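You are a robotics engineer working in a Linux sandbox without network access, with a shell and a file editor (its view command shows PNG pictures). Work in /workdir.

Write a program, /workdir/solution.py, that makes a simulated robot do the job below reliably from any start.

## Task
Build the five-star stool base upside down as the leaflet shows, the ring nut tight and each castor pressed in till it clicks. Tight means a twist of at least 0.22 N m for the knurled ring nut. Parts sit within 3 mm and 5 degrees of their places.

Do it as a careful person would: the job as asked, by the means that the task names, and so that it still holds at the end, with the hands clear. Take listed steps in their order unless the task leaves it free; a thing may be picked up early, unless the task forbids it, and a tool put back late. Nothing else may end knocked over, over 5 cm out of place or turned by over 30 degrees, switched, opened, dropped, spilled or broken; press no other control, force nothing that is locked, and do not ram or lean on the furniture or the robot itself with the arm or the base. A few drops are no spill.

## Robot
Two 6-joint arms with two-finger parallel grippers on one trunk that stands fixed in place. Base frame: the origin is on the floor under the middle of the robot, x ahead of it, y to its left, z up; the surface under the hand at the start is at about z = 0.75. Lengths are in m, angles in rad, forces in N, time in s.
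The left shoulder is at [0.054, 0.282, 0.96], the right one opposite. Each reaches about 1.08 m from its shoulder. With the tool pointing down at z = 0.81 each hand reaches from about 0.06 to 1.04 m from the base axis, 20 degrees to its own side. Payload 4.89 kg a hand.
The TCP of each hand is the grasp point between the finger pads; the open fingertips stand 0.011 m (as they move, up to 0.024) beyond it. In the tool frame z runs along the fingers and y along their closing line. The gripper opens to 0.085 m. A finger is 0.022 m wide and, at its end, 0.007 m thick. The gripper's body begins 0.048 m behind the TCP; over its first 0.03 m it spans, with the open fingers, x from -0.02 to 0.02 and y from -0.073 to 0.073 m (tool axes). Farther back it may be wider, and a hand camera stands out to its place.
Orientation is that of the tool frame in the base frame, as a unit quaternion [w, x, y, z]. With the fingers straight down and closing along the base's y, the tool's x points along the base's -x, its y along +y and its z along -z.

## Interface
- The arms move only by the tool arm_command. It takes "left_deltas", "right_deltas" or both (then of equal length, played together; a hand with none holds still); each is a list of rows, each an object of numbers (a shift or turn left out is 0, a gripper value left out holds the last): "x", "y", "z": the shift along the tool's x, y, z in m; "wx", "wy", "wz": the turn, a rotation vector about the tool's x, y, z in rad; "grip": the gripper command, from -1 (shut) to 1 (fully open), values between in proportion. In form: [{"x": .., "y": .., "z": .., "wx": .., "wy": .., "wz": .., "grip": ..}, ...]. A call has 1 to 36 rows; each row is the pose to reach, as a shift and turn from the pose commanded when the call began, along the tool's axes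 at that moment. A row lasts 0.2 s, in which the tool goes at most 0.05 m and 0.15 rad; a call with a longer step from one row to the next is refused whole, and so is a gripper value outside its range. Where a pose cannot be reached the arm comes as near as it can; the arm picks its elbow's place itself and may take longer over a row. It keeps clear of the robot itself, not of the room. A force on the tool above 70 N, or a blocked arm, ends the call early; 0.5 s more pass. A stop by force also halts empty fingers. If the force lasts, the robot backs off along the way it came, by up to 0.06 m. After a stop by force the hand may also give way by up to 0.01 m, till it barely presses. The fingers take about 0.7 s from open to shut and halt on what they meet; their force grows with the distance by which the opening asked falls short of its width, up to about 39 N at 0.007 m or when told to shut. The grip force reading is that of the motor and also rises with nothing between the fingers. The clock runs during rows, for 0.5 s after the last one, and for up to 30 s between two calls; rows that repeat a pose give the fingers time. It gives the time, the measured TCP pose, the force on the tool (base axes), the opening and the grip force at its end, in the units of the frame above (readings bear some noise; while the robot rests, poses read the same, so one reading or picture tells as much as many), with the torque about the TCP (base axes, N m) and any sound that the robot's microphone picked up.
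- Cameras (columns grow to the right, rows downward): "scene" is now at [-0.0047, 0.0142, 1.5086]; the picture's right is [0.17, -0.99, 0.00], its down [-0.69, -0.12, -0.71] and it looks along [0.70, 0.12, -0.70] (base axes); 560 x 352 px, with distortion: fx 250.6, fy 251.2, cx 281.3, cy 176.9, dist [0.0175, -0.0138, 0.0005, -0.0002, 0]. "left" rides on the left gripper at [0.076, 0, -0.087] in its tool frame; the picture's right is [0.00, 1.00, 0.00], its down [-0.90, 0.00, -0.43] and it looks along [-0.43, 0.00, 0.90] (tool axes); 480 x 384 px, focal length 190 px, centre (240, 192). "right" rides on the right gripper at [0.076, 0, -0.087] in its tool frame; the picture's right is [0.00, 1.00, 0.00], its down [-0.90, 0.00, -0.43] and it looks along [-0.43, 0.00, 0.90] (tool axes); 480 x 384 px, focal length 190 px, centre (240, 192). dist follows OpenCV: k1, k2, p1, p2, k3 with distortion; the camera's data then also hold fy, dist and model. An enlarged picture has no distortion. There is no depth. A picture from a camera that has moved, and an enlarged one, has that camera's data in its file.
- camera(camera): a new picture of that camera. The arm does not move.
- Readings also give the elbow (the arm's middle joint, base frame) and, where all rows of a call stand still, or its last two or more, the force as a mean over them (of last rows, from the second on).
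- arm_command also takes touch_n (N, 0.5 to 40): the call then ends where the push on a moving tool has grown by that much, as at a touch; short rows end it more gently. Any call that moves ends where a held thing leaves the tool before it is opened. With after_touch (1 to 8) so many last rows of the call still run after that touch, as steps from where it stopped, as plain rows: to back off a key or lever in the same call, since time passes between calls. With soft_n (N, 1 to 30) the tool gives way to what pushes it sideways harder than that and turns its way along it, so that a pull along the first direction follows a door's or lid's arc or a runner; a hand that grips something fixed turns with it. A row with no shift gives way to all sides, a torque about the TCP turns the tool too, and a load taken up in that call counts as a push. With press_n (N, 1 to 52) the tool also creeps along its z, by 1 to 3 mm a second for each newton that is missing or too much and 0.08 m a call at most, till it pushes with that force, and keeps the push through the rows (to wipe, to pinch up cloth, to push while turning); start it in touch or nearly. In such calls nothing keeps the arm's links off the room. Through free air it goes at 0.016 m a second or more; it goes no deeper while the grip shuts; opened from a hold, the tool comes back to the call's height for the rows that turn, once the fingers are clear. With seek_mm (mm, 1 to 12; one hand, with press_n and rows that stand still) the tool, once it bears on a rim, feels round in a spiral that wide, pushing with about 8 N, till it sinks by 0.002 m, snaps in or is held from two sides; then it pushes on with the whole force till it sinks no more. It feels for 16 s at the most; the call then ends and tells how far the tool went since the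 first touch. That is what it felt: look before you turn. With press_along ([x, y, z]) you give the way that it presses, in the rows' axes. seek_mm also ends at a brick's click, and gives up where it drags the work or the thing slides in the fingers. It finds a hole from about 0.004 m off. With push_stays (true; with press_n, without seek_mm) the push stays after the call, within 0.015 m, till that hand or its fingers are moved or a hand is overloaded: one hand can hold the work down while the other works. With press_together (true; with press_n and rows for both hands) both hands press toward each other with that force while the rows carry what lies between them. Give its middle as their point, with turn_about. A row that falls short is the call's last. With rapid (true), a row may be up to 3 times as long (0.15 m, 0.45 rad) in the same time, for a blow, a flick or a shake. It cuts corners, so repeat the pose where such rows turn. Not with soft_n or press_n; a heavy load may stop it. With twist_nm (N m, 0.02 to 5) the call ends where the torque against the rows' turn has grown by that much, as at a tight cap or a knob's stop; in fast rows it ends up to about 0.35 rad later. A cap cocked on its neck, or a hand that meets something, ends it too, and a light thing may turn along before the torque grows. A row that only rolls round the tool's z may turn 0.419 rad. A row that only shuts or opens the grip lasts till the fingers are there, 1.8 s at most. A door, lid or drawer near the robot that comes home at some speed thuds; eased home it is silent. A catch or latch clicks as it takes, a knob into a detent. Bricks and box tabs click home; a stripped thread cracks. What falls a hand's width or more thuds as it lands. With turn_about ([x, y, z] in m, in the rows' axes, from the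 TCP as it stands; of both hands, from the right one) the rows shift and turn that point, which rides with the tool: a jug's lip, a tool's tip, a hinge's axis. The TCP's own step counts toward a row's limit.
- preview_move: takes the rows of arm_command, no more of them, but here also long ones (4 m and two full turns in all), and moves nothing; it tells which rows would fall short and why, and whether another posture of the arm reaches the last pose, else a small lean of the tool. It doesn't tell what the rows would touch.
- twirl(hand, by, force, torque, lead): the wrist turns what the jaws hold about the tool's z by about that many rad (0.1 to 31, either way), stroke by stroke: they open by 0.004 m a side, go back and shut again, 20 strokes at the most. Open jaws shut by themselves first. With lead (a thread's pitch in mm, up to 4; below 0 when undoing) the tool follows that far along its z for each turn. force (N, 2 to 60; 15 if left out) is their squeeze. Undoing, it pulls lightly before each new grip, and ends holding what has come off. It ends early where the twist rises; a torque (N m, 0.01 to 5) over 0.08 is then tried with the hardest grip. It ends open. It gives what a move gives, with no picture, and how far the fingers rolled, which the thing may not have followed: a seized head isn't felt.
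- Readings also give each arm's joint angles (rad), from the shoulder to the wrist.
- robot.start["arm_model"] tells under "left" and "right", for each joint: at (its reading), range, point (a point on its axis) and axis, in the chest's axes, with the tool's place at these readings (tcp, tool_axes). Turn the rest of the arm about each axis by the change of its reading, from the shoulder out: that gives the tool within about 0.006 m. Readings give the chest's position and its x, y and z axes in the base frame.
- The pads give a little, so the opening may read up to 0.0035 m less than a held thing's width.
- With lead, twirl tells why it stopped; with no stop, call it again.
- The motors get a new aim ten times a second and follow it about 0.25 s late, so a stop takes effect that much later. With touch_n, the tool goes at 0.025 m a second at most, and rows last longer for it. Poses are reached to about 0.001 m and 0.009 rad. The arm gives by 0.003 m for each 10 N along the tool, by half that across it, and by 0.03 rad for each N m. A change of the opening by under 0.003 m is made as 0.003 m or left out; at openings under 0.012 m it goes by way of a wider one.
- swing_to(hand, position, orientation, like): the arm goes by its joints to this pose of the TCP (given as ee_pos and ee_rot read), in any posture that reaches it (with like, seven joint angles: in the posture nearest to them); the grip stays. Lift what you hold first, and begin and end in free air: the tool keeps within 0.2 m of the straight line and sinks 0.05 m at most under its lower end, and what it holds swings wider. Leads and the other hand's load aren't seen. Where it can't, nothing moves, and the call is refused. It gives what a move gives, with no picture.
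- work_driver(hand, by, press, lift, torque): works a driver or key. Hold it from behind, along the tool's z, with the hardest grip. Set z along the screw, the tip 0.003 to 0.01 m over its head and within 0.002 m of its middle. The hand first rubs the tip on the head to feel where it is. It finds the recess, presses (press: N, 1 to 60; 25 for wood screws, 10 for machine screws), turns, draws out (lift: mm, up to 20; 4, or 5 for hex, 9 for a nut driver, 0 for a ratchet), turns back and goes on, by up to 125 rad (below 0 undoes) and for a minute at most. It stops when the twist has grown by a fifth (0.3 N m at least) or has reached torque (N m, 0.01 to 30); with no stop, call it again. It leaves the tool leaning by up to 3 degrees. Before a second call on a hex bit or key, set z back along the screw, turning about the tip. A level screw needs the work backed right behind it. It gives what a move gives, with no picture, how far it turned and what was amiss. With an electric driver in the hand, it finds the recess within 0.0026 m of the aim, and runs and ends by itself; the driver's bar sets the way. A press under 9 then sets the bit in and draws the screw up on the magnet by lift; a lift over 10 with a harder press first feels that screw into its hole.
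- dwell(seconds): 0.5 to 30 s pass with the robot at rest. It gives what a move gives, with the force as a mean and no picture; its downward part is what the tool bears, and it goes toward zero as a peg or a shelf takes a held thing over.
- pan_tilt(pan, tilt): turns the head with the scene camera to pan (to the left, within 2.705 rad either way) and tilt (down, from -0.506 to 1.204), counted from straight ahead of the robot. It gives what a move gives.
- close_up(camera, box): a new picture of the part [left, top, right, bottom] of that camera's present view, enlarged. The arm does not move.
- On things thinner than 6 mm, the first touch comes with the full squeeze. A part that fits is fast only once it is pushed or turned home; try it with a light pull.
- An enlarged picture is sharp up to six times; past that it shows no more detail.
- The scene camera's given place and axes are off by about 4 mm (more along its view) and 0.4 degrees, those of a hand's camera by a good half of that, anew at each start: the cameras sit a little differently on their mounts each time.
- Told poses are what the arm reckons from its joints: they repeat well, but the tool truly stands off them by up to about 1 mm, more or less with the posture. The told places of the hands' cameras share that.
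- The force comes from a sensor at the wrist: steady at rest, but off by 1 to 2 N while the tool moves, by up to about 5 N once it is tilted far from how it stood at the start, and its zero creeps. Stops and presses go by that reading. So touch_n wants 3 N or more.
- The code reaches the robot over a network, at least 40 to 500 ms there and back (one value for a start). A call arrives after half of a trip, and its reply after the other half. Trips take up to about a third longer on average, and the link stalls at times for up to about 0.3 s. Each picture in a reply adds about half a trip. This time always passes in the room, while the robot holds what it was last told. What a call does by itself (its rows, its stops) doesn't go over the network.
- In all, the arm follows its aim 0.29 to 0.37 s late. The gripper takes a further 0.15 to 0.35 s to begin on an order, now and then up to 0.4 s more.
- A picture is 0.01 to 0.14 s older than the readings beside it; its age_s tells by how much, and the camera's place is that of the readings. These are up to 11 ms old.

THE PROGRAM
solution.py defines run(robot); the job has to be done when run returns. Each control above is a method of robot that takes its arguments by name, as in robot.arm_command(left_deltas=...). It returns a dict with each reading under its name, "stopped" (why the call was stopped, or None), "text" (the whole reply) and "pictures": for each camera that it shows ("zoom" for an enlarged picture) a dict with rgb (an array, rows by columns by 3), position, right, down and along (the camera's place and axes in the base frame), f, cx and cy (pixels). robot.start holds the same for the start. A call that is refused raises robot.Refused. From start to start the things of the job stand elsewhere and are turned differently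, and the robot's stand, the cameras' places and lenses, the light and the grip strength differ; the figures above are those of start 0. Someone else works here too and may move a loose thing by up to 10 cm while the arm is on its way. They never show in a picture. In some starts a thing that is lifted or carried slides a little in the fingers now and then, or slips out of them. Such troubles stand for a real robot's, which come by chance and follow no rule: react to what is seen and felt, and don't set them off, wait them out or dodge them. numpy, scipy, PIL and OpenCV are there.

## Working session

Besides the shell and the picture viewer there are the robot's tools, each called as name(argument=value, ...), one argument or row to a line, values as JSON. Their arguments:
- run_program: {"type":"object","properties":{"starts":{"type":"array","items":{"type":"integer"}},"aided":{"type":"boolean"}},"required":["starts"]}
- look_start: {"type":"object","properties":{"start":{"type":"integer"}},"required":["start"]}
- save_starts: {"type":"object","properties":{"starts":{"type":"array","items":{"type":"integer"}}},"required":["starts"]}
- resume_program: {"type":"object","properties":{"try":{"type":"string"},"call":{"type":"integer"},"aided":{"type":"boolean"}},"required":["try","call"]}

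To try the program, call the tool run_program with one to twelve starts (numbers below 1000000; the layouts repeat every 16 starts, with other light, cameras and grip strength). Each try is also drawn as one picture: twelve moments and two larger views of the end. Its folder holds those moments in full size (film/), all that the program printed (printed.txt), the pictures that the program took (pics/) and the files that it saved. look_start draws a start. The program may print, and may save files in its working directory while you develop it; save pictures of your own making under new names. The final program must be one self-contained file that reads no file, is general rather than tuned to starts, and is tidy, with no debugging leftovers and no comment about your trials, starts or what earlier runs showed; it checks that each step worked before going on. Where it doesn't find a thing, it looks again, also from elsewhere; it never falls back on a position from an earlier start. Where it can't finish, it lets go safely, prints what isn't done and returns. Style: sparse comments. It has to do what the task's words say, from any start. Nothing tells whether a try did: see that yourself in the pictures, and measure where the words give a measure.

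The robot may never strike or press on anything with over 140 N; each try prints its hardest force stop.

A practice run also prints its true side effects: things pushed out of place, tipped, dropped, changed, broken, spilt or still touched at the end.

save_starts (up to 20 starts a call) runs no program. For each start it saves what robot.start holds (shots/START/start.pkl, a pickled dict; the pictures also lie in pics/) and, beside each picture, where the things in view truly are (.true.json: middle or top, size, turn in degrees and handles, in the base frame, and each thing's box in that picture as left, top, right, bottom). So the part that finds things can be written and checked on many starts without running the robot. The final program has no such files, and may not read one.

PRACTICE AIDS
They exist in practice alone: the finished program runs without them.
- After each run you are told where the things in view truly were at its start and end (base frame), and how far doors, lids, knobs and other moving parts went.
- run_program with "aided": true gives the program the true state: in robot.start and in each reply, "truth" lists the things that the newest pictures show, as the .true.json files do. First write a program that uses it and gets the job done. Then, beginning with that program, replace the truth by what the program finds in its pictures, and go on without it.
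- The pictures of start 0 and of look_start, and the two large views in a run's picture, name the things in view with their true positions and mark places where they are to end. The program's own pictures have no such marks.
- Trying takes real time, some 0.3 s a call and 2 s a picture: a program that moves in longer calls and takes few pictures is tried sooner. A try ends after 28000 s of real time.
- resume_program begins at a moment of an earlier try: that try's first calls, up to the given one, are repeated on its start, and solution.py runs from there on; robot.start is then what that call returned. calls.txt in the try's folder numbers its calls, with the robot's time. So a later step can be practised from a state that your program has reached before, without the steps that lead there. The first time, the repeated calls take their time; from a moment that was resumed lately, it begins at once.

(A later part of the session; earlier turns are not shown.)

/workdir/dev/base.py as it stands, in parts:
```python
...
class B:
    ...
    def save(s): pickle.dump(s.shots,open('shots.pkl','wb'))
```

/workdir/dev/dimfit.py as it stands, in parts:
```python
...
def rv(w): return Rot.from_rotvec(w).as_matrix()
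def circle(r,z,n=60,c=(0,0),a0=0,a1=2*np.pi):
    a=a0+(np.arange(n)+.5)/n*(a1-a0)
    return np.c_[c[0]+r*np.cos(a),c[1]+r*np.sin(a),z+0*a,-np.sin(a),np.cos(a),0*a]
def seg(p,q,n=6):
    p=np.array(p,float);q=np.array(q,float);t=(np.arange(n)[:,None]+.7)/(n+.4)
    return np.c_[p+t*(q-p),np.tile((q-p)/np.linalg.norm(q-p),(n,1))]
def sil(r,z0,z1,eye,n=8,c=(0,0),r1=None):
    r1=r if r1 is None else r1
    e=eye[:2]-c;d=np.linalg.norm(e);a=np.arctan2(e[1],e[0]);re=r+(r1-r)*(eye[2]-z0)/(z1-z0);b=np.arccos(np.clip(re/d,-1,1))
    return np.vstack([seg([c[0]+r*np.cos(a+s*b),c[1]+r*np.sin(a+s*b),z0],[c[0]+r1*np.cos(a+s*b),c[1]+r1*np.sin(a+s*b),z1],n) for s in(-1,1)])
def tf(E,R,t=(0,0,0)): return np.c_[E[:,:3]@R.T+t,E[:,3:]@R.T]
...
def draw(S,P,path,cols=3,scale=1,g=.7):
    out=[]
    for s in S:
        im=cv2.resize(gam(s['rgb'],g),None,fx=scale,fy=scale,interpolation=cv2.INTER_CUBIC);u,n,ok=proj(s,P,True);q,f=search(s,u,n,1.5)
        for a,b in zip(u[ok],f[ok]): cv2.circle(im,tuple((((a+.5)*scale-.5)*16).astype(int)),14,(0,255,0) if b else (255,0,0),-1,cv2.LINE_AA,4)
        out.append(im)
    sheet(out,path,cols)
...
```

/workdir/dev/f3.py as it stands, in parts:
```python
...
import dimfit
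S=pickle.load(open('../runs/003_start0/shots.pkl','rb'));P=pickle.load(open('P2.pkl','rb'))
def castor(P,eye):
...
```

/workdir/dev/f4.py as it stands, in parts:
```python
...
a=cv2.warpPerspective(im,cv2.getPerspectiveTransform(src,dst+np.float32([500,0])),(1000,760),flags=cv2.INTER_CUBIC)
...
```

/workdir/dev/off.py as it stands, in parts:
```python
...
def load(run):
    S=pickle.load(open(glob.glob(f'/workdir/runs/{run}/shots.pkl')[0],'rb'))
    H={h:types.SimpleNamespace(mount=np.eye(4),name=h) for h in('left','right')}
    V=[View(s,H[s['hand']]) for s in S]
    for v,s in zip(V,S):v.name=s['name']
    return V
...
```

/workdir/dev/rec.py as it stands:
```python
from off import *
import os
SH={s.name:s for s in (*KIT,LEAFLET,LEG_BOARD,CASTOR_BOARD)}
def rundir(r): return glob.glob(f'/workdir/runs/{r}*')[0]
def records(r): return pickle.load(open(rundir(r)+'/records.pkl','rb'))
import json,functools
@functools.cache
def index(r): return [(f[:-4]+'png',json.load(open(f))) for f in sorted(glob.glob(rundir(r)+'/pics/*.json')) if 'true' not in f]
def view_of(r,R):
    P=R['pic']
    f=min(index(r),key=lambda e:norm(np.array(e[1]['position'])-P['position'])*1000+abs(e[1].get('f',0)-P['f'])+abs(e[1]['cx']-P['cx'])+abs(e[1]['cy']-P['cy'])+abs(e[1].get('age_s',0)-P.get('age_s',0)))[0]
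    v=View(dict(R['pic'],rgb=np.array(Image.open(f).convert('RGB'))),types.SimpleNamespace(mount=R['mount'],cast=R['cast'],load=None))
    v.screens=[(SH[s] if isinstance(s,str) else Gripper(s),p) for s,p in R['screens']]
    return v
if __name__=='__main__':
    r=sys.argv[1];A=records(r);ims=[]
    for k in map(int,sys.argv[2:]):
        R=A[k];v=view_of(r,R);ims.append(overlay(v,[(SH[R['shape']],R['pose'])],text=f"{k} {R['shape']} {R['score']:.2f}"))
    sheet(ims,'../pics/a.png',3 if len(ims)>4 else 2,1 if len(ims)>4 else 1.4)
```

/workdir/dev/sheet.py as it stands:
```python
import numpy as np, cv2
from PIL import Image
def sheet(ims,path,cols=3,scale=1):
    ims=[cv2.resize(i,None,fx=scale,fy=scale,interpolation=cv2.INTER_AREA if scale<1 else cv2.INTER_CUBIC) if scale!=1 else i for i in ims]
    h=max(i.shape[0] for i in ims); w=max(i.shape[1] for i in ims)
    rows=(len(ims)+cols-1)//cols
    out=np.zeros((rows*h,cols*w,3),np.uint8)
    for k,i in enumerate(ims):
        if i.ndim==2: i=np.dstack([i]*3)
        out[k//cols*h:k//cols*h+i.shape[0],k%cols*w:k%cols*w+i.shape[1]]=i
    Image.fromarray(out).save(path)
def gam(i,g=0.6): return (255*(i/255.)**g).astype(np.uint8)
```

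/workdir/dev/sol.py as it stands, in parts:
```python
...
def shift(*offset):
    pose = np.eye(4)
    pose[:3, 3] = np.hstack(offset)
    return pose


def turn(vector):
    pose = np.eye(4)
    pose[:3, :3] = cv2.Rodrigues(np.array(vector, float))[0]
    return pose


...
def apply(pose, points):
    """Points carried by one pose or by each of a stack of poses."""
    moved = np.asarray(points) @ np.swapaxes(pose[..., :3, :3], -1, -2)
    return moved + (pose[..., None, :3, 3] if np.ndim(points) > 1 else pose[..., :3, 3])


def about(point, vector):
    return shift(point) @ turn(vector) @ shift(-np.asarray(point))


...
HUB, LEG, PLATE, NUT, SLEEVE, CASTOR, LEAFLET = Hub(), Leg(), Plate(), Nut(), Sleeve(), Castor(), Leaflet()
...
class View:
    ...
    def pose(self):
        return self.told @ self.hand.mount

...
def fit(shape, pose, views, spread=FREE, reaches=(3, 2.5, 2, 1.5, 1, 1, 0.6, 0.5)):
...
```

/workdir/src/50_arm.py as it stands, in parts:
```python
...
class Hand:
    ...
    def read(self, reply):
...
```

```bash
cd /workdir; cat $(ls -d runs/* | tail -1)/log.txt
```

```text
[177 t0 c1] RESUMED 177
[179 t333 c1]   see#0 sleeve 0.95 moved [ 0.91 -2.66 -0.63] [ 0.  0. -0.] at [ 579.58 -252.73  757.81] tilt 0.0
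[182 t339 c1]   grip 22.4 23 [-0.8 -0.7  0.7] 39.0
[183 t340 c1]   lifted 22.4 [-0.3  0.1 -0.7]
[185 t345 c1]   see#1 sleeve 0.85 moved [-0.58  0.15  1.93] [-0.15  0.38 -0.72] at [606.92 342.38 791.85] tilt 0.78
[185 t345 c1]   see#2 leg 0.0 moved [0. 0. 0.] [-0.  0. -0.] at [714.46 182.89 749.69] tilt 0.45
[185 t345 c1]   off [ 0.15 -1.05 29.88] [-0.22  0.28 -0.  ]
[187 t347 c1]   see#3 sleeve 0.86 moved [ 0.16 -0.42  0.15] [ 0.12 -0.17  0.05] at [606.2  342.69 786.61] tilt 0.27
[187 t347 c1]   see#4 leg 0.06 moved [ 1.83 -0.17  0.  ] [ 0.    0.   -1.42] at [713.85 181.12 749.69] tilt 0.45
[187 t347 c1]   off [-0.08 -0.27 24.63] [ 0.16 -0.12 -0.  ]
[189 t350 c1] sleeve [-0.51  0.35 -2.66] [ 0.4 -0.5  0.7] [0.07, 0.09, 0.02]
[192 t353 c1]   see#5 sleeve 0.12 moved [ 7.69 -5.61  2.8 ] [  8.97 -16.94   0.62] at [618.18 339.48 765.61] tilt 19.16
[192 t353 c1] CHECKPOINT 192 
[194 t358 c2]   see#6 sleeve 0.91 moved [-0.88 -3.48 -0.32] [-4.14 15.61  0.13] at [763.12 -91.25 757.89] tilt 0.0
[197 t364 c2]   grip 22.4 23 [-0.1 -0.2  1.2] 39.0
[198 t366 c2]   lifted 22.4 [ 0.1 -0.3 -0.7]
[200 t369 c2]   see#7 sleeve 0.85 moved [ 0.52  0.37 -0.05] [-0.25  0.16  0.  ] at [833.79 334.48 794.05] tilt 0.21
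[200 t369 c2]   see#8 leg 0.01 moved [3.43 3.33 0.  ] [ 0.    0.   -0.53] at [717.73 187.18 749.29] tilt 0.12
[200 t369 c2]   off [ 0.76 -1.33 31.11] [-0.04 -0.1  -0.  ]
[204 t373 c2]   see#9 sleeve 0.86 moved [-0.04 -0.19 -0.33] [-0.06  0.1   0.  ] at [835.3  333.41 787.02] tilt 0.21
[204 t373 c2]   see#10 leg 0.03 moved [-0.43 -0.12 -0.  ] [-0.    0.    0.25] at [715.14 182.71 749.28] tilt 0.12
[204 t373 c2]   off [ 0.66  0.53 24.08] [-0.03 -0.11 -0.  ]
[206 t377 c2] sleeve [ 0.56 -0.72 -2.82] [0.  0.1 0.9] [0.02, 0.01, 0.04]
[209 t379 c2]   see#11 sleeve 0.12 moved [12.94  5.94  1.16] [31.59 -4.01  2.21] at [849.03 348.07 766.36] tilt 31.87
[209 t379 c2] CHECKPOINT 209 
[209 t379 c2] plan 1.37 [ 667.97 -156.18  811.45] 5.03 0.0 49.2
[211 t388 c2]   see#12 castor 0.73 moved [-0.01  0.73 11.2 ] [ 3.09 -1.08 -0.41] at [ 669.45 -131.4   767.31] tilt 8.2
[214 t394 c2]   grip 48.8 49.2 [ 0.4 -0.4  1. ] 38.3
[215 t395 c2]   lifted 48.8 [ 0.7 -1.5  0.3]
[217 t398 c2]   see#13 castor 0.81 moved [  2.85 -11.51 -23.64] [ 0.53  0.81 -0.74] at [530.69 117.44 772.31] tilt 0.75
[217 t398 c2]   see#14 sleeve 0.11 moved [-0.54 -0.88  0.  ] [-0. -0. -0.] at [527.66 127.16 762.52] tilt 0.0
[217 t398 c2]   off [10.88 -0.39  5.39] [-0.31  0.69 -0.  ]
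[219 t400 c2]   see#15 castor 0.84 moved [-0.68  1.84  4.73] [-2.43 -1.11  0.17] at [527.81 127.17 794.25] tilt 2.44
[219 t400 c2]   see#16 sleeve 0.07 moved [ 1.57  3.03 -0.  ] [0. 0. 0.] at [529.77 131.06 762.52] tilt 0.0
[219 t400 c2]   off [ 0.73 -0.62 27.34] [ 0.03 -2.44  0.  ]
[221 t404 c2] castor [ 0.05 -0.47 -2.59] [-0.4 -0.1  0.2] [0.02, -0.04, 0.02]
[222 t406 c2] press 8 [  0.23  -0.21 -23.79] [ 0.3 -0.1 -0.3] 48.8
[223 t408 c2] press 16 [ -0.99   0.22 -35.09] [-2.1  1.5 15.3] 48.8
[224 t411 c2] press 24 [ -0.82   0.46 -35.16] [-3.3  2.6 22.4] 48.8
[225 t414 c2] press 32 [ -0.43   0.56 -35.13] [-5.5  4.  30.3] 48.8
[226 t416 c2] press 42 [ -1.     0.41 -37.83] [-8.4  5.4 41. ] 48.8
[227 t418 c2] press 50 [  0.17   0.25 -49.91] [-7.5  2.6 39.8] 48.8
[228 t421 c2]    EXTRA arm_command {'heard': 'thud'}
[230 t422 c3]   see#17 castor 0.53 moved [-14.01 -12.35   6.51] [-9.94 14.63  5.37] at [498.76 104.38 724.93] tilt 17.62
[230 t422 c3] CHECKPOINT 230 
[230 t422 c3] plan 3.05 [ 592.73 -144.19  784.7 ] 42.0 47.58 58.03
[232 t430 c3]   see#18 castor 0.92 moved [ 1.18 -3.93 -1.79] [-2.32  0.03 -0.81] at [ 596.68 -208.36  785.34] tilt 92.27
[235 t436 c3]   grip 57.6 58.03 [0.1 1.5 0.1] 38.8
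[236 t438 c3]   lifted 57.6 [-0.2  1.  -1.4]
[238 t443 c4]   see#19 castor 0.86 moved [-0.27 -0.08 -0.23] [ 0.89 -2.92 -1.15] at [607.74 343.83 795.64] tilt 3.15
[238 t443 c4]   see#20 sleeve 0.11 moved [5.58 0.91 0.  ] [-0.   -0.    0.01] at [611.72 343.67 761.97] tilt 0.45
[238 t443 c4]   off [-1.75 -0.77 29.26] [-0.8   2.94  0.  ]
[240 t444 c4]   see#21 castor 0.85 moved [-0.31 -0.61  0.44] [ 0.3  -0.18  0.17] at [605.72 342.82 790.91] tilt 0.31
[240 t444 c4]   see#22 sleeve 0.05 moved [1.49 1.9  0.  ] [-0.  0. -0.] at [607.63 344.65 761.97] tilt 0.45
[240 t444 c4]   off [ 0.32  0.13 24.54] [-0.18  0.01 -0.  ]
[242 t448 c4] castor [-0.66 -0.01 -2.99] [ 0.8 -0.7 -0.4] [-0.02, 0.12, 0.09]
[243 t449 c4]    EXTRA arm_command {'heard': 'thud'}
[245 t451 c4]   see#23 castor 0.22 moved [12.58  5.16  0.97] [ 7.38  6.02 -6.32] at [613.53 354.06 763.34] tilt 8.79
[245 t451 c4] CHECKPOINT 245 
[247 t457 c5]   see#24 castor 0.32 moved [-18.81  -6.12  -5.02] [17.33 36.44 -3.67] at [551.37 354.52 762.53] tilt 39.8
[250 t463 c5] regrip 0.0 [ 0.3 -0.4 -0.3]
[251 t466 c5] press 8 [-0.51 -0.05 -8.69] [-1.8 -0.1  8.3] 0.0
[252 t468 c5] press 16 [-0.38 -0.19 -8.79] [-3.1 -0.2 15.6] 0.0
[253 t471 c5] press 24 [-0.35 -0.22 -8.99] [-4.9 -0.2 23. ] 0.0
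[254 t473 c5] press 32 [-0.22 -0.22 -9.09] [-6.5 -0.6 30.3] 0.0
[255 t476 c5] press 42 [ -4.3    2.82 -33.51] [ 0.5 -6.6 36.4] 0.0
[256 t478 c5] press 50 [ -0.28   0.54 -57.19] [-13.4  -0.7  46.4] 0.0
[259 t483 c5]   see#25 castor 0.35 moved [-13.74  -0.84   2.32] [ 3.9  16.39 15.57] at [574.88 347.04 709.68] tilt 16.57
[259 t483 c5] CHECKPOINT 259 
```

```bash
cd /workdir/dev; python3 rec.py 012 12 13 15 18 19 21 && echo ok
```

```text
ok
```

View /workdir/pics/a.png

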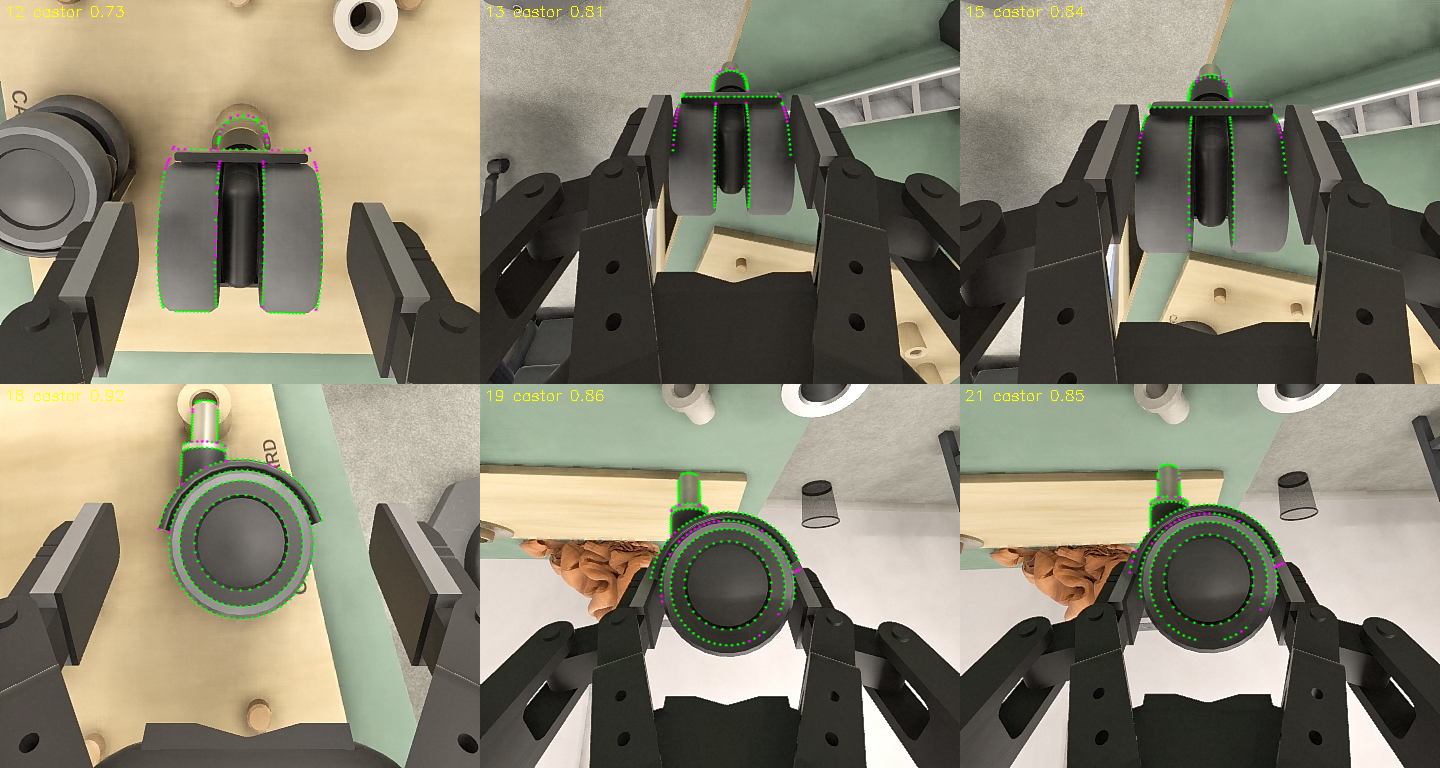

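```bash
cd /workdir/dev; cat dimfit.py; cat f4.py | head -60; cat > v1.py <<'E'
from rec import *
V=load('003_start0');A=records('012')
def crop(v,c,h):
    im=v.rgb[max(c[1]-h,0):c[1]+h,max(c[0]-h,0):c[0]+h].astype(np.uint8);return cv2.resize(gam(im,.55),(520,520),interpolation=cv2.INTER_CUBIC)
sheet([crop(view_of('012',A[12]),(240,210),120),crop(view_of('012',A[15]),(250,155),110),crop(V[25],(205,190),110),crop(V[27],(195,210),110),crop(V[28],(245,185),120),crop(V[30],(275,200),120)],'../pics/a.png',3)
E
python3 v1.py
```

```text
"""Dev tool: fits part dimensions + camera mount to pictures."""
import numpy as np, cv2, pickle
from scipy.spatial.transform import Rotation as Rot
from scipy.ndimage import map_coordinates
from sheet import *
np.set_printoptions(precision=4,suppress=True,linewidth=200)
def rv(w): return Rot.from_rotvec(w).as_matrix()
def circle(r,z,n=60,c=(0,0),a0=0,a1=2*np.pi):
    a=a0+(np.arange(n)+.5)/n*(a1-a0)
    return np.c_[c[0]+r*np.cos(a),c[1]+r*np.sin(a),z+0*a,-np.sin(a),np.cos(a),0*a]
def seg(p,q,n=6):
    p=np.array(p,float);q=np.array(q,float);t=(np.arange(n)[:,None]+.7)/(n+.4)
    return np.c_[p+t*(q-p),np.tile((q-p)/np.linalg.norm(q-p),(n,1))]
def sil(r,z0,z1,eye,n=8,c=(0,0),r1=None):
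    r1=r if r1 is None else r1
    e=eye[:2]-c;d=np.linalg.norm(e);a=np.arctan2(e[1],e[0]);re=r+(r1-r)*(eye[2]-z0)/(z1-z0);b=np.arccos(np.clip(re/d,-1,1))
    return np.vstack([seg([c[0]+r*np.cos(a+s*b),c[1]+r*np.sin(a+s*b),z0],[c[0]+r1*np.cos(a+s*b),c[1]+r1*np.sin(a+s*b),z1],n) for s in(-1,1)])
def tf(E,R,t=(0,0,0)): return np.c_[E[:,:3]@R.T+t,E[:,3:]@R.T]
def cam(s,P):
    R=np.c_[s['right'],s['down'],s['along']];h=s['hand'][0]
    g=lambda k:P.get(h+k,0)
    return R@rv(np.array([g('_wx'),g('_wy'),g('_wz')])*1e-3),s['position']*1e3+R@[g('_x'),g('_y'),g('_z')],s['f']*(1+g('_f')*1e-3)
def opose(P,o): return rv(np.radians([P.get(o+'rx',0),P.get(o+'ry',0),0]))@rv([0,0,np.radians(P.get(o+'yaw',0))])@rv([np.radians(P.get(o+'roll',0)),0,0]),np.array([P[o+'x'],P[o+'y'],P[o+'z']])
def proj(s,P,vis=False):
    model,inside,o=s['obj']
    Rc,c,f=cam(s,P);R,t=opose(P,o);eye=R.T@(c-t)
    E0=model(P,eye);E=tf(tf(E0,R,t-c),Rc.T)
    pr=lambda X:X[:,:2]/X[:,2:]*f+[s['cx']+P.get('pp',0),s['cy']+P.get('pp',0)]
    u=pr(E[:,:3])
    if not vis: return u
    d=pr(E[:,:3]+E[:,3:]*.1)-u;L=np.linalg.norm(d,axis=1,keepdims=True);d/=L+1e-12
    ray=eye-E0[:,:3];ray/=np.linalg.norm(ray,axis=1,keepdims=True)
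    X=E0[:,None,:3]+ray[:,None]*np.arange(0.7,70,.7)[None,:,None]
    ok=~inside(P,X[...,0],X[...,1],X[...,2]).any(1)&(L[:,0]>.025*f/E[:,2])
    H,W=s['rgb'].shape[:2]
    ok&=(u[:,0]>4)&(u[:,0]<W-5)&(u[:,1]>4)&(u[:,1]<H-5)
    return u,np.c_[-d[:,1],d[:,0]],ok
def search(s,u,n,rng):
    if 'g' not in s:
        im=cv2.GaussianBlur(np.sqrt(s['rgb'].astype(np.float32)+4)*16,(0,0),.8)
        s['g']=np.dstack([cv2.Sobel(im,-1,1,0)/8,cv2.Sobel(im,-1,0,1)/8])
    t=np.arange(-rng,rng+.01,.25);Q=(u[:,None]+n[:,None]*t[None,:,None]).astype(np.float32)
    gx=cv2.remap(s['g'][...,:3].copy(),Q[...,0],Q[...,1],cv2.INTER_CUBIC);gy=cv2.remap(s['g'][...,3:].copy(),Q[...,0],Q[...,1],cv2.INTER_CUBIC)
    m=np.linalg.norm(gx*n[:,0,None,None]+gy*n[:,1,None,None],axis=2);o=np.linalg.norm(-gx*n[:,1,None,None]+gy*n[:,0,None,None],axis=2)
    pk=np.zeros_like(m,bool);pk[:,1:-1]=(m[:,1:-1]>=m[:,:-2])&(m[:,1:-1]>m[:,2:])
    sc=np.where(pk&(m>4)&(o<.5*m),np.sqrt(m)*np.exp(-(t/rng)**2),0);k=sc.argmax(1)
    return u+n*t[k][:,None],sc.max(1)>0
def fit(S,P,free,rngs=(12,8,5,3,2,2),prior=None):
    P=dict(P)
    for rng in rngs:
        M=[]
        for s in S:
            u,n,ok=proj(s,P,True);q,f=search(s,u,n,rng);M.append((q,n,ok&f))
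        res=lambda P:np.concatenate([((proj(s,P)-q)*n).sum(1)[ok] for s,(q,n,ok) in zip(S,M)])
        r=res(P);J=np.array([(res({**P,k:P.get(k,0)+1e-3})-r)/1e-3 for k in free]).T
        dx=np.zeros(len(free))
        for i in range(10):
            w=1/(1+((r+J@dx)/(rng*.2))**2)**(1 if i<5 else 2);A=J.T@(J*w[:,None])+np.eye(len(free))*.05;dx=-np.linalg.solve(A,J.T@(w*r))
        for k,d in zip(free,dx):P[k]=P.get(k,0)+d
    sd=np.sqrt(np.diag(np.linalg.inv(A)))
    print('n',len(r),'med',np.median(abs(r+J@dx)).round(3),' '.join(f'{k}={P[k]:.2f}'+(f'(±{e:.1f})' if e>.15 else '') for k,e in zip(free,sd)))
    return P
def draw(S,P,path,cols=3,scale=1,g=.7):
    out=[]
    for s in S:
        im=cv2.resize(gam(s['rgb'],g),None,fx=scale,fy=scale,interpolation=cv2.INTER_CUBIC);u,n,ok=proj(s,P,True);q,f=search(s,u,n,1.5)
        for a,b in zip(u[ok],f[ok]): cv2.circle(im,tuple((((a+.5)*scale-.5)*16).astype(int)),14,(0,255,0) if b else (255,0,0),-1,cv2.LINE_AA,4)
        out.append(im)
    sheet(out,path,cols)
def hub(P,eye):
    A,C,nw,pw,p0,p1,H=[P[k] for k in 'A C nw pw p0 p1 H'.split()]
    a=np.pi/5;yc=(C-A*np.cos(a))/np.sin(a)
    half=[(p0,pw),(p1,pw),(p1,nw),(A,nw),(A,yc)]
    pts=[(x,-y) for x,y in half[::-1]]+half+[tuple((rv([0,0,2*a])@[A,-yc,0])[:2])]
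    E=[seg([*p,H],[*q,H],n) for p,q,n in zip(pts,pts[1:],[10,5,2,5,10,5,2,5,10,5])]
    E+=[seg([A,-yc,0],[A,yc,0],20),seg([*pts[-2],0],[*pts[-1],0],5)]+[seg([A,s*y,4],[A,s*y,H],8) for s in(-1,1) for y in (nw,yc)]
    E=np.vstack(E);E=[tf(E,rv([0,0,2*a*k])) for k in range(5)]
    return np.vstack(E+[circle(P['ri'],P['T']),circle(P['ro'],P['T']),sil(P['rs'],H,H+12,eye)])
def hub_in(P,x,y,z,e=.15):
    r=np.hypot(x,y);a=abs((np.arctan2(y,x)+np.pi/5)%(2*np.pi/5)-np.pi/5);u=r*np.cos(a);v=r*np.sin(a)
    body=(u<P['A']-e)&(r*np.cos(a-np.pi/5)<P['C']-e)&(z<P['H']-e)&~((z>4)&(u>P['p0']-e)&((v<P['nw']+e)|(u<P['p1']+e)&(v<P['pw']+e)))
    return (body|(r<P['ro']-e)&(z<P['T']-e)|(r<P['rs']-e)&(z<P['T']-2))&(r>P['ri']+e)&(z>0)
def leg(P,eye):
    g=lambda k:P['L'+k];B=194;H=g('H');h0,h1,hw,nw,x0=g('h0'),g('h1'),g('hw'),g('nw'),g('x0')
    w=lambda x:g('w0')+(g('w1')-g('w0'))*(x-54)/126; top=lambda x:g('t0')+(g('t1')-g('t0'))*(x-54)/126
    E=[circle(g('rb'),g('Hb'),40,(B,0)),circle(g('rh'),g('Hb'),30,(B,0)),sil(g('rb2'),3,34,eye,8,(B,0)),seg([h0,-hw,H],[h0,hw,H],10)]
    for s in(-1,1):
        E+=[seg([h0,s*hw,H],[h1,s*hw,H],5),seg([h1,s*hw,H],[h1,s*nw,H],2),seg([h1,s*nw,H],[x0,s*nw,H],6),seg([x0,s*nw,top(x0)],[x0,s*w(x0),top(x0)],4),seg([x0,s*w(x0),top(x0)-1],[178,s*w(178),top(178)-1],30),seg([h0,s*hw,8],[h0,s*hw,H],6),seg([x0,s*w(x0),3],[x0,s*w(x0),33],6)]
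    for i in range(4):
        a=g('c0')+i*g('cp');b=a+g('cl');wa=w(a)-g('wall');wb=w(b)-g('wall')
        E+=[seg([a,-wa,top(a)],[a,wa,top(a)],6),seg([b,-wb,top(b)],[b,wb,top(b)],6)]+[seg([a,s*wa,top(a)],[b,s*wb,top(b)],7) for s in(-1,1)]
    return np.vstack(E)
def leg_in(P,x,y,z,e=.3):
    g=lambda k:P['L'+k];y=abs(y);w=g('w0')+(g('w1')-g('w0'))*(x-54)/126; top=g('t0')+(g('t1')-g('t0'))*(x-54)/126
    return (z>0)&((np.hypot(x-194,y)<g('rb')-e)&(z<g('Hb')-e)|(x>g('x0')+e)&(x<190)&(y<w-e)&(z<top-1-e)|(x>g('h0')+e)&(z<g('H')-e)&((x<g('h1')-e)&(y<g('hw')-e)|(x<56)&(y<g('nw')-e)))
def plate(P,eye):
    g=lambda k:P['P'+k]
    return np.vstack([circle(g('R'),g('t'),80),circle(g('ro'),g('H')),circle(g('ri'),g('H')),circle(g('ri'),0)])
def plate_in(P,x,y,z,e=.2):
    g=lambda k:P['P'+k];r=np.hypot(x,y);return (z>e)&(r>g('ri')+e)&((r<g('R')-e)&(z<g('t')-e)|(r<g('ro')-e)&(z<g('H')-e))
def nut(P,eye):
    g=lambda k:P['N'+k]
    return np.vstack([circle(g('ro'),g('H')),circle(g('ri'),g('H')),circle(g('ri'),0),circle(g('ro'),0)])
def nut_in(P,x,y,z,e=.2):
    g=lambda k:P['N'+k];r=np.hypot(x,y);return (z>e)&(r>g('ri')+e)&(r<g('ro')-e)&(z<g('H')-e)
def sleeve(P,eye):
    g=lambda k:P['S'+k]
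    return np.vstack([circle(g('R'),g('H')),circle(g('R'),g('H')-g('t')),circle(g('ri'),g('H')-g('ch')),circle(g('r0'),0),sil(g('r'),2,g('H')-g('t'),eye,12)])
def sleeve_in(P,x,y,z,e=.1):
    g=lambda k:P['S'+k];r=np.hypot(x,y);return (z>e)&(z<g('H')-e)&(r>g('ri')+e+np.maximum(0,z-g('H')+g('ch')))&((r<g('r')-e)|(r<g('R')-e)&(z>g('H')-g('t')+e))
# castor frame here: z = wheel axis, origin wheel middle, stem along -x at y=off
RY=rv([0,-np.pi/2,0])
def castor(P,eye):
    g=lambda k:P['C'+k];E=[]
    for s in(-1,1):
        E+=[circle(g('r1'),s*g('W')),circle(g('r2'),s*g('W2')),circle(g('rh'),s*g('Wh'),30,a0=np.radians(115),a1=np.radians(245)),sil(g('r'),s*9,s*21,eye,5)]
    e=RY.T@eye;c=(0,g('off'))
    St=[sil(g('rs'),g('c1')+1,g('tip')-2,e,10,c),circle(g('rt'),g('tip'),20,c),circle(g('rc'),g('c1'),30,c),circle(g('rc'),g('c0'),30,c),sil(g('rn0'),26,g('c0'),e,8,c,g('rn1'))]
    return np.vstack(E+[tf(np.vstack(St),RY)])
def castor_in(P,x,y,z,e=.3):
    g=lambda k:P['C'+k];r=np.hypot(x,y);q=np.hypot(y-g('off'),z)
    return (r<g('r2')-e)&(abs(z)<min(g('W'),g('W2'))-e)|(r<g('rh')-e)&(abs(z)<g('Wh')-e)&(x<-8)|(x<0)&((q<g('rt')-e)&(-x<g('tip')-e)|(q<g('rc')-e)&(-x<g('c1')-e))
from dimfit import *
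import glob,json
from PIL import Image
S=pickle.load(open(glob.glob('../runs/*start8/shots.pkl')[0],'rb'))
def at(s,u,v,z,P={}):
    Rc,c,f=cam(s,P);d=Rc@[(u-s['cx'])/f,(v-s['cy'])/f,1];return (c+d*(z-c[2])/d[2])[:2].round(1)
print('legboard',at(S[2],121,97,759),at(S[2],380,93,759),at(S[4],119,257,759),at(S[4],339,256,759),'peg',at(S[4],284,216,769))
print('cboard',at(S[7],33,77,759),at(S[7],293,77,759),at(S[9],35,208,759),at(S[9],266,208,759))
print('bush',at(S[7],100,127,780),at(S[7],175,221,780),at(S[7],93,299,780),at(S[9],97,170,780))
print('peg',at(S[7],250,127,767),at(S[7],234,216,767),at(S[7],221,290,767),at(S[7],210,353,767),at(S[9],247,153,767))
print('table',[at(S[0],u,v,750) for u,v in[(100,19),(470,19),(352,256),(35,257)]],[at(S[5],u,v,750) for u,v in[(96,20),(140,135)]])
print('leaflet',at(S[0],123,217,750),at(S[0],236,204,750))
im=np.array(Image.open('../runs/002_start0/l4.png').convert('RGB'))
src=np.float32([[246,78],[406,103],[358,314],[206,287]]);dst=np.float32([[0,0],[500,0],[500,760],[0,760]])
a=cv2.warpPerspective(im,cv2.getPerspectiveTransform(src,dst+np.float32([500,0])),(1000,760),flags=cv2.INTER_CUBIC)
sheet([gam(a)[120:]],'../pics/a.png',1)
```

View /workdir/pics/a.png

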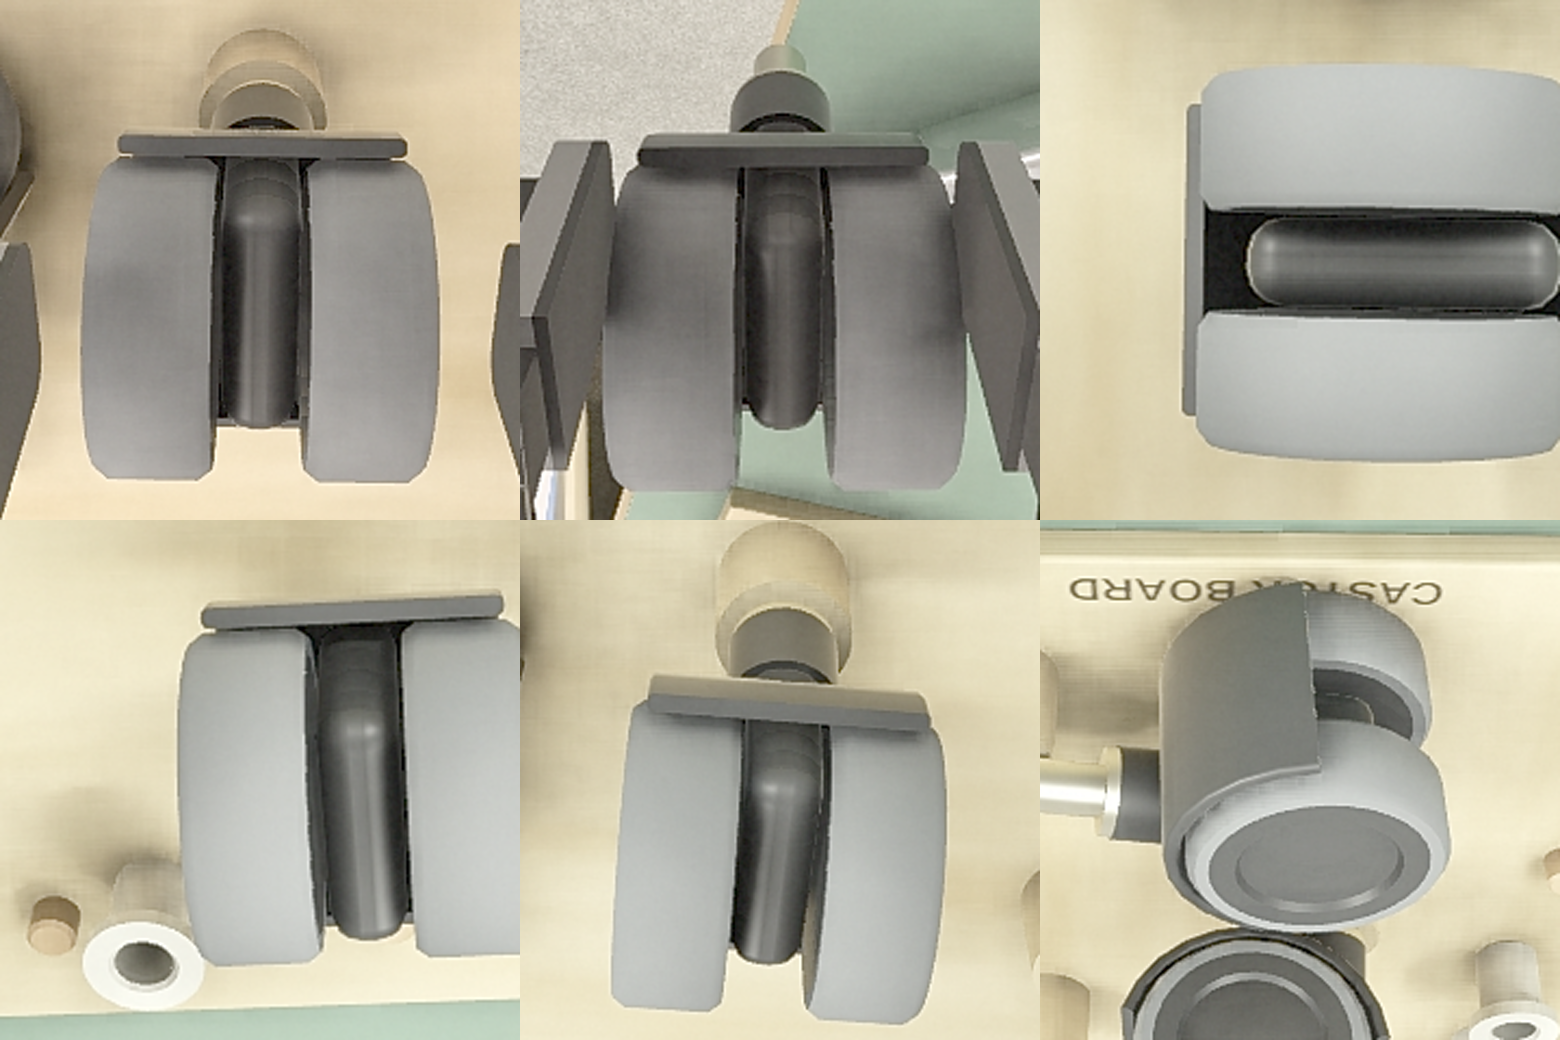

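```bash
cd /workdir/dev; cat > f6.py <<'E'
import rec, dimfit as D
from dimfit import *
import sol
AX=sol.CASTOR.AXLE
def castor(P,eye):
    g=lambda k:P['C'+k];E=[];R=AX[:3,:3];t=np.array([g('off'),0,g('zc')]);e=R.T@(eye-t)
    a=np.radians(g('a'))
    for s in(-1,1):
        E+=[circle(g('r1'),s*g('W'),40),circle(g('r2'),s*g('W')),circle(g('rf'),s*g('W')),circle(g('r'),s*g('Wo')),circle(g('ri'),s*g('Wi')),circle(g('rh'),s*g('Wh'),40,a0=np.pi-a,a1=np.pi+a),sil(g('r'),s*9,s*21,e,10)]
        for r in ('rh','rhi'): E+=[seg([-g(r)*np.cos(a),s*g(r)*np.sin(a),-20],[-g(r)*np.cos(a),s*g(r)*np.sin(a),20],20)]
        for u in (-1,1): E+=[seg([-g('rh')*np.cos(a),s*g('rh')*np.sin(a),u*g('Wh')],[-g('rhi')*np.cos(a),s*g('rhi')*np.sin(a),u*g('Wh')],3)]
    St=[sil(g('rs'),2,17,eye,10),circle(g('rt'),0,20),circle(g('rc'),g('c1'),30),circle(g('rc'),g('c0'),30),sil(g('rn'),22,31,eye,8)]
    return np.vstack([tf(np.vstack(E),R,t)]+St)
def inside(P,x,y,z,e=.25):
    g=lambda k:P['C'+k];r=np.hypot(x-g('off'),z-g('zc'));q=np.hypot(x,y);v=abs(y)
    wheel=(r<g('r')-e)&(v<g('W')-e)&(v>g('Wi')+e)&(r+v<min(g('r')+g('Wo'),g('rf')+g('W'))-2*e)&(r-v<g('ri')-g('Wi')-2*e)
    hood=(r<g('rh')-e)&(r>g('rhi')+e)&(v<g('Wh')-e)&((g('zc')-z)>r*np.cos(np.radians(g('a')))+e)
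    return wheel|hood|(r<19)&(v<5.5)|(z>e)&(z<40)&((q<np.minimum(g('rs'),g('rt')+z)-e)|(q<g('rc')-e)&(z>g('c1')+e))
P={'C'+k:v for k,v in dict(off=16,zc=58.2,a=82,r1=15.9,r2=20.9,W=24.6,rf=23,r=25,Wo=22.6,ri=23.5,Wi=6,rh=29.3,rhi=26.5,Wh=21.3,rs=5.4,rt=4.3,rc=9,c1=19.1,c0=21.65,rn=9.2).items()}
dims=list(P);S=[];free=[]
def put(o,T):
    R=T[:3,:3];z=R[:,2]
    if abs(z[2])>.7: roll=0
    else: roll=90*np.sign(R[2,1])
    M=R@rv([-np.radians(roll),0,0]);w=np.cross([0,0,1],M[:,2]);M2=rv(w).T@M
    P.update({o+'x':T[0,3],o+'y':T[1,3],o+'z':T[2,3],o+'rx':np.degrees(w[0]),o+'ry':np.degrees(w[1]),o+'yaw':np.degrees(np.arctan2(M2[1,0],M2[0,0])),o+'roll':roll})
    free.extend(o+k for k in 'x y z rx ry yaw'.split())
A=rec.records('012');S3=pickle.load(open('../runs/003_start0/shots.pkl','rb'));V=rec.load('003_start0')
up=sol.shift(669,-137,762)@sol.turn([0,0,-1.59])@sol.turn([0,.05,0])
m=sol.fit(sol.CASTOR,up,V[25:29],reaches=(8,6,5,4,3,2,1,1));print(m.score,m.pose[:3,3]);up=m.pose
put('u',up);put('s',A[18]['pose']);put('h',A[21]['pose']);put('t',A[18]['pose']);put('v',up)
for k in range(25,32):S.append(dict(S3[k],position=np.array(S3[k]['position']),obj=(castor,inside,'u' if k<29 else 's')))
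for k,o in (12,'v'),(18,'t'),(21,'h'):
    v=rec.view_of('012',A[k]);T=v.pose
    S.append(dict(rgb=v.rgb.astype(np.uint8),hand='x',position=T[:3,3]/1e3,right=T[:3,0],down=T[:3,1],along=T[:3,2],f=v.f,cx=v.centre[0]+.5,cy=v.centre[1]+.5,obj=(castor,inside,o)))
P['pp']=-.5;h=S[0]['hand'][0];cm=[h+'_'+k for k in 'x y z wx wy wz'.split()]
P=fit(S,P,free+cm,(10,8,6,4,3))
P=fit(S,P,dims+free+cm,(5,4,3,3,2,2,2))
draw(S,P,'../pics/a.png',4)
E
python3 f6.py | tail -1
```

```text
n 3088 med 0.245 Coff=15.47(±0.2) Czc=58.05(±0.3) Ca=79.13(±0.2) Cr1=15.83 Cr2=20.81 CW=24.43 Crf=23.38 Cr=24.77 CWo=23.20 Cri=23.33 CWi=6.85 Crh=29.20(±0.2) Crhi=26.18(±0.2) CWh=21.14 Crs=5.40 Crt=4.00(±0.2) Crc=8.96 Cc1=19.04(±0.2) Cc0=21.52(±0.2) Crn=9.11 ux=669.10 uy=-137.89(±0.2) uz=763.05(±0.2) urx=5.48(±0.2) ury=-0.45 uyaw=-91.18 sx=597.04 sy=-207.15(±0.2) sz=786.67(±0.2) srx=-1.95 sry=-0.08 syaw=167.97(±0.2) hx=605.72(±0.2) hy=342.13(±0.6) hz=791.03(±0.4) hrx=-0.58(±0.4) hry=-0.68(±0.4) hyaw=-177.71(±0.6) tx=596.80(±0.2) ty=-208.02(±0.4) tz=786.00(±0.9) trx=-2.24(±0.3) try=-0.64(±0.7) tyaw=167.62(±0.4) vx=671.51(±0.2) vy=-131.83(±0.6) vz=762.19(±1.1) vrx=8.66(±0.6) vry=-2.64(±0.2) vyaw=-90.53(±0.2) r_x=-2.43(±0.2) r_y=0.78(±0.3) r_z=1.14(±1.4) r_wx=-1.93(±1.4) r_wy=-0.59(±0.6) r_wz=6.48(±1.5)
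```

View /workdir/pics/a.png

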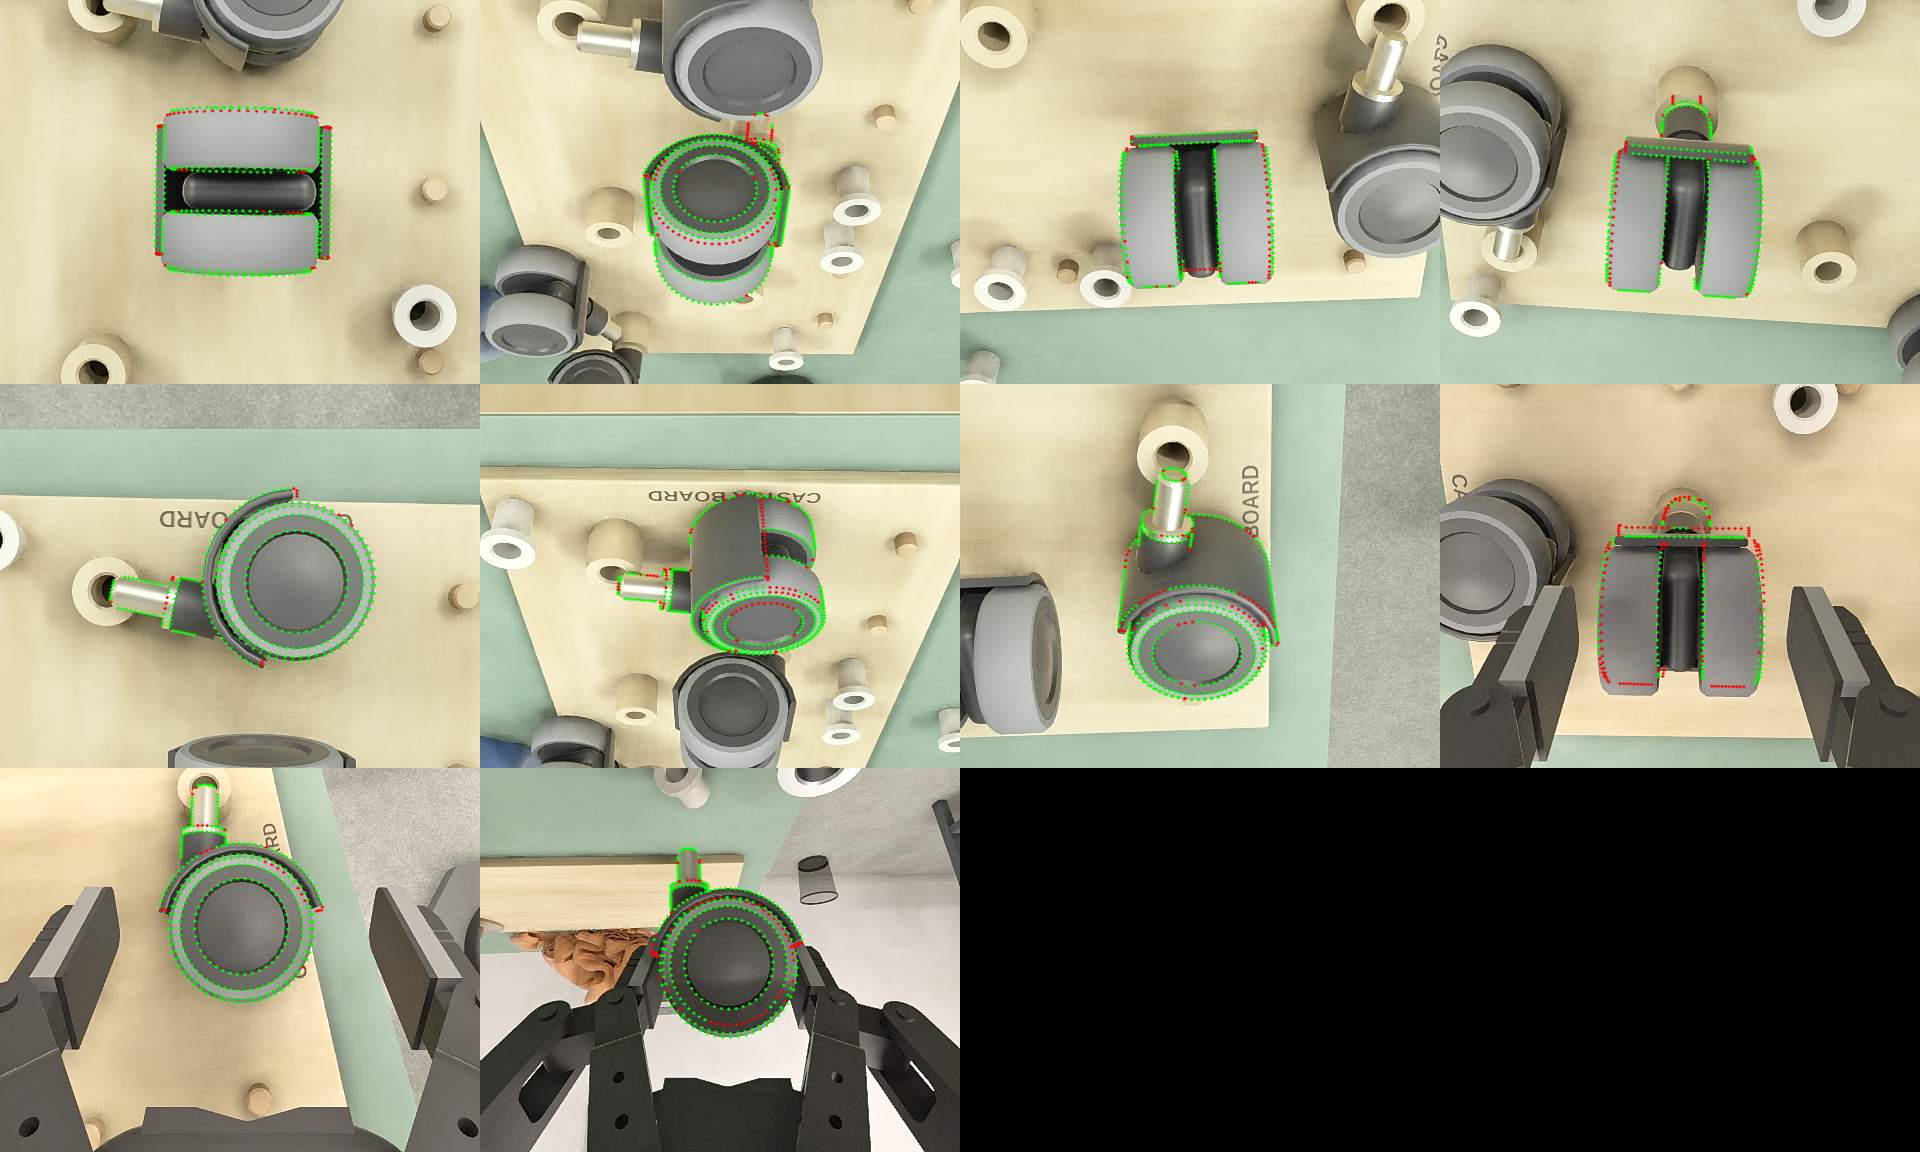

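```bash
cd /workdir/dev; python3 - <<'E'
s=open('f6.py').read()
s=s.replace("""    a=np.radians(g('a'))
    for s in(-1,1):
""","""    for s in(-1,1):
        a=np.radians(g('a')+s*g('da'))
""").replace("a0=np.pi-a,a1=np.pi+a","a0=np.pi-1.25,a1=np.pi+1.25").replace("np.cos(np.radians(g('a')))+e","np.cos(np.radians(g('a')-np.sign(x-16)*g('da')))+e").replace("a=82,","a=80,da=0,")
s=s.replace("for r in ('rh','rhi'): E+=[seg([-g(r)*np.cos(a),s*g(r)*np.sin(a),-20],[-g(r)*np.cos(a),s*g(r)*np.sin(a),20],20)]","for r in ('rh','rhi'): E+=[seg([-g(r)*np.cos(a),s*g(r)*np.sin(a),-20],[-g(r)*np.cos(a),s*g(r)*np.sin(a),20],20)]\n        H=sil(g('rh'),-20,20,e,10);E+=[H[H[:,0]<-7]] if 0 else []")
s=s.replace("put('v',up)","put('v',sol.about(sol.apply(A[12]['pose'],sol.CASTOR.middle),[-.085,0,0])@A[12]['pose'])").replace("Wi=6,","Wi=6.5,")
s=s.replace("P=fit(S,P,free+cm,(10,8,6,4,3))","P=fit(S,P,free+cm+['Ca','Cda'],(10,8,8,6,6,6,4,3))")
open('f6.py','w').write(s)
E
python3 f6.py | tail -1; python3 -c "
from PIL import Image
i=Image.open('../pics/a.png');i.crop((0,0,1920,768)).save('../pics/a.png')"
```

```text
n 3100 med 0.244 Coff=15.88(±0.2) Czc=58.05(±0.3) Ca=78.99(±0.2) Cda=3.10(±0.3) Cr1=15.86 Cr2=20.86 CW=24.49 Crf=23.44 Cr=24.88 CWo=22.71 Cri=23.41 CWi=6.86 Crh=29.30 Crhi=26.23 CWh=21.12 Crs=5.45 Crt=4.09 Crc=9.02 Cc1=19.05 Cc0=21.55(±0.2) Crn=9.14 ux=669.06 uy=-140.32(±0.3) uz=762.17(±0.2) urx=2.61(±0.3) ury=-0.39 uyaw=-91.20 sx=596.91 sy=-207.21(±0.2) sz=786.75(±0.2) srx=-1.93 sry=-0.00 syaw=167.48(±0.3) hx=605.83(±0.2) hy=342.59(±0.6) hz=791.01(±0.3) hrx=-0.38(±0.4) hry=-0.44(±0.4) hyaw=-177.62(±0.6) tx=596.63 ty=-208.14(±0.4) tz=785.52(±0.8) trx=-2.17(±0.3) try=-0.42(±0.6) tyaw=167.15(±0.3) vx=668.44(±0.2) vy=-140.33(±0.5) vz=766.00(±1.0) vrx=-2.11(±0.5) vry=-0.23(±0.2) vyaw=-91.60(±0.2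) r_x=-2.38 r_y=0.63(±0.3) r_z=0.35(±1.4) r_wx=-2.66(±1.3) r_wy=-0.75(±0.6) r_wz=6.64(±1.6)
```

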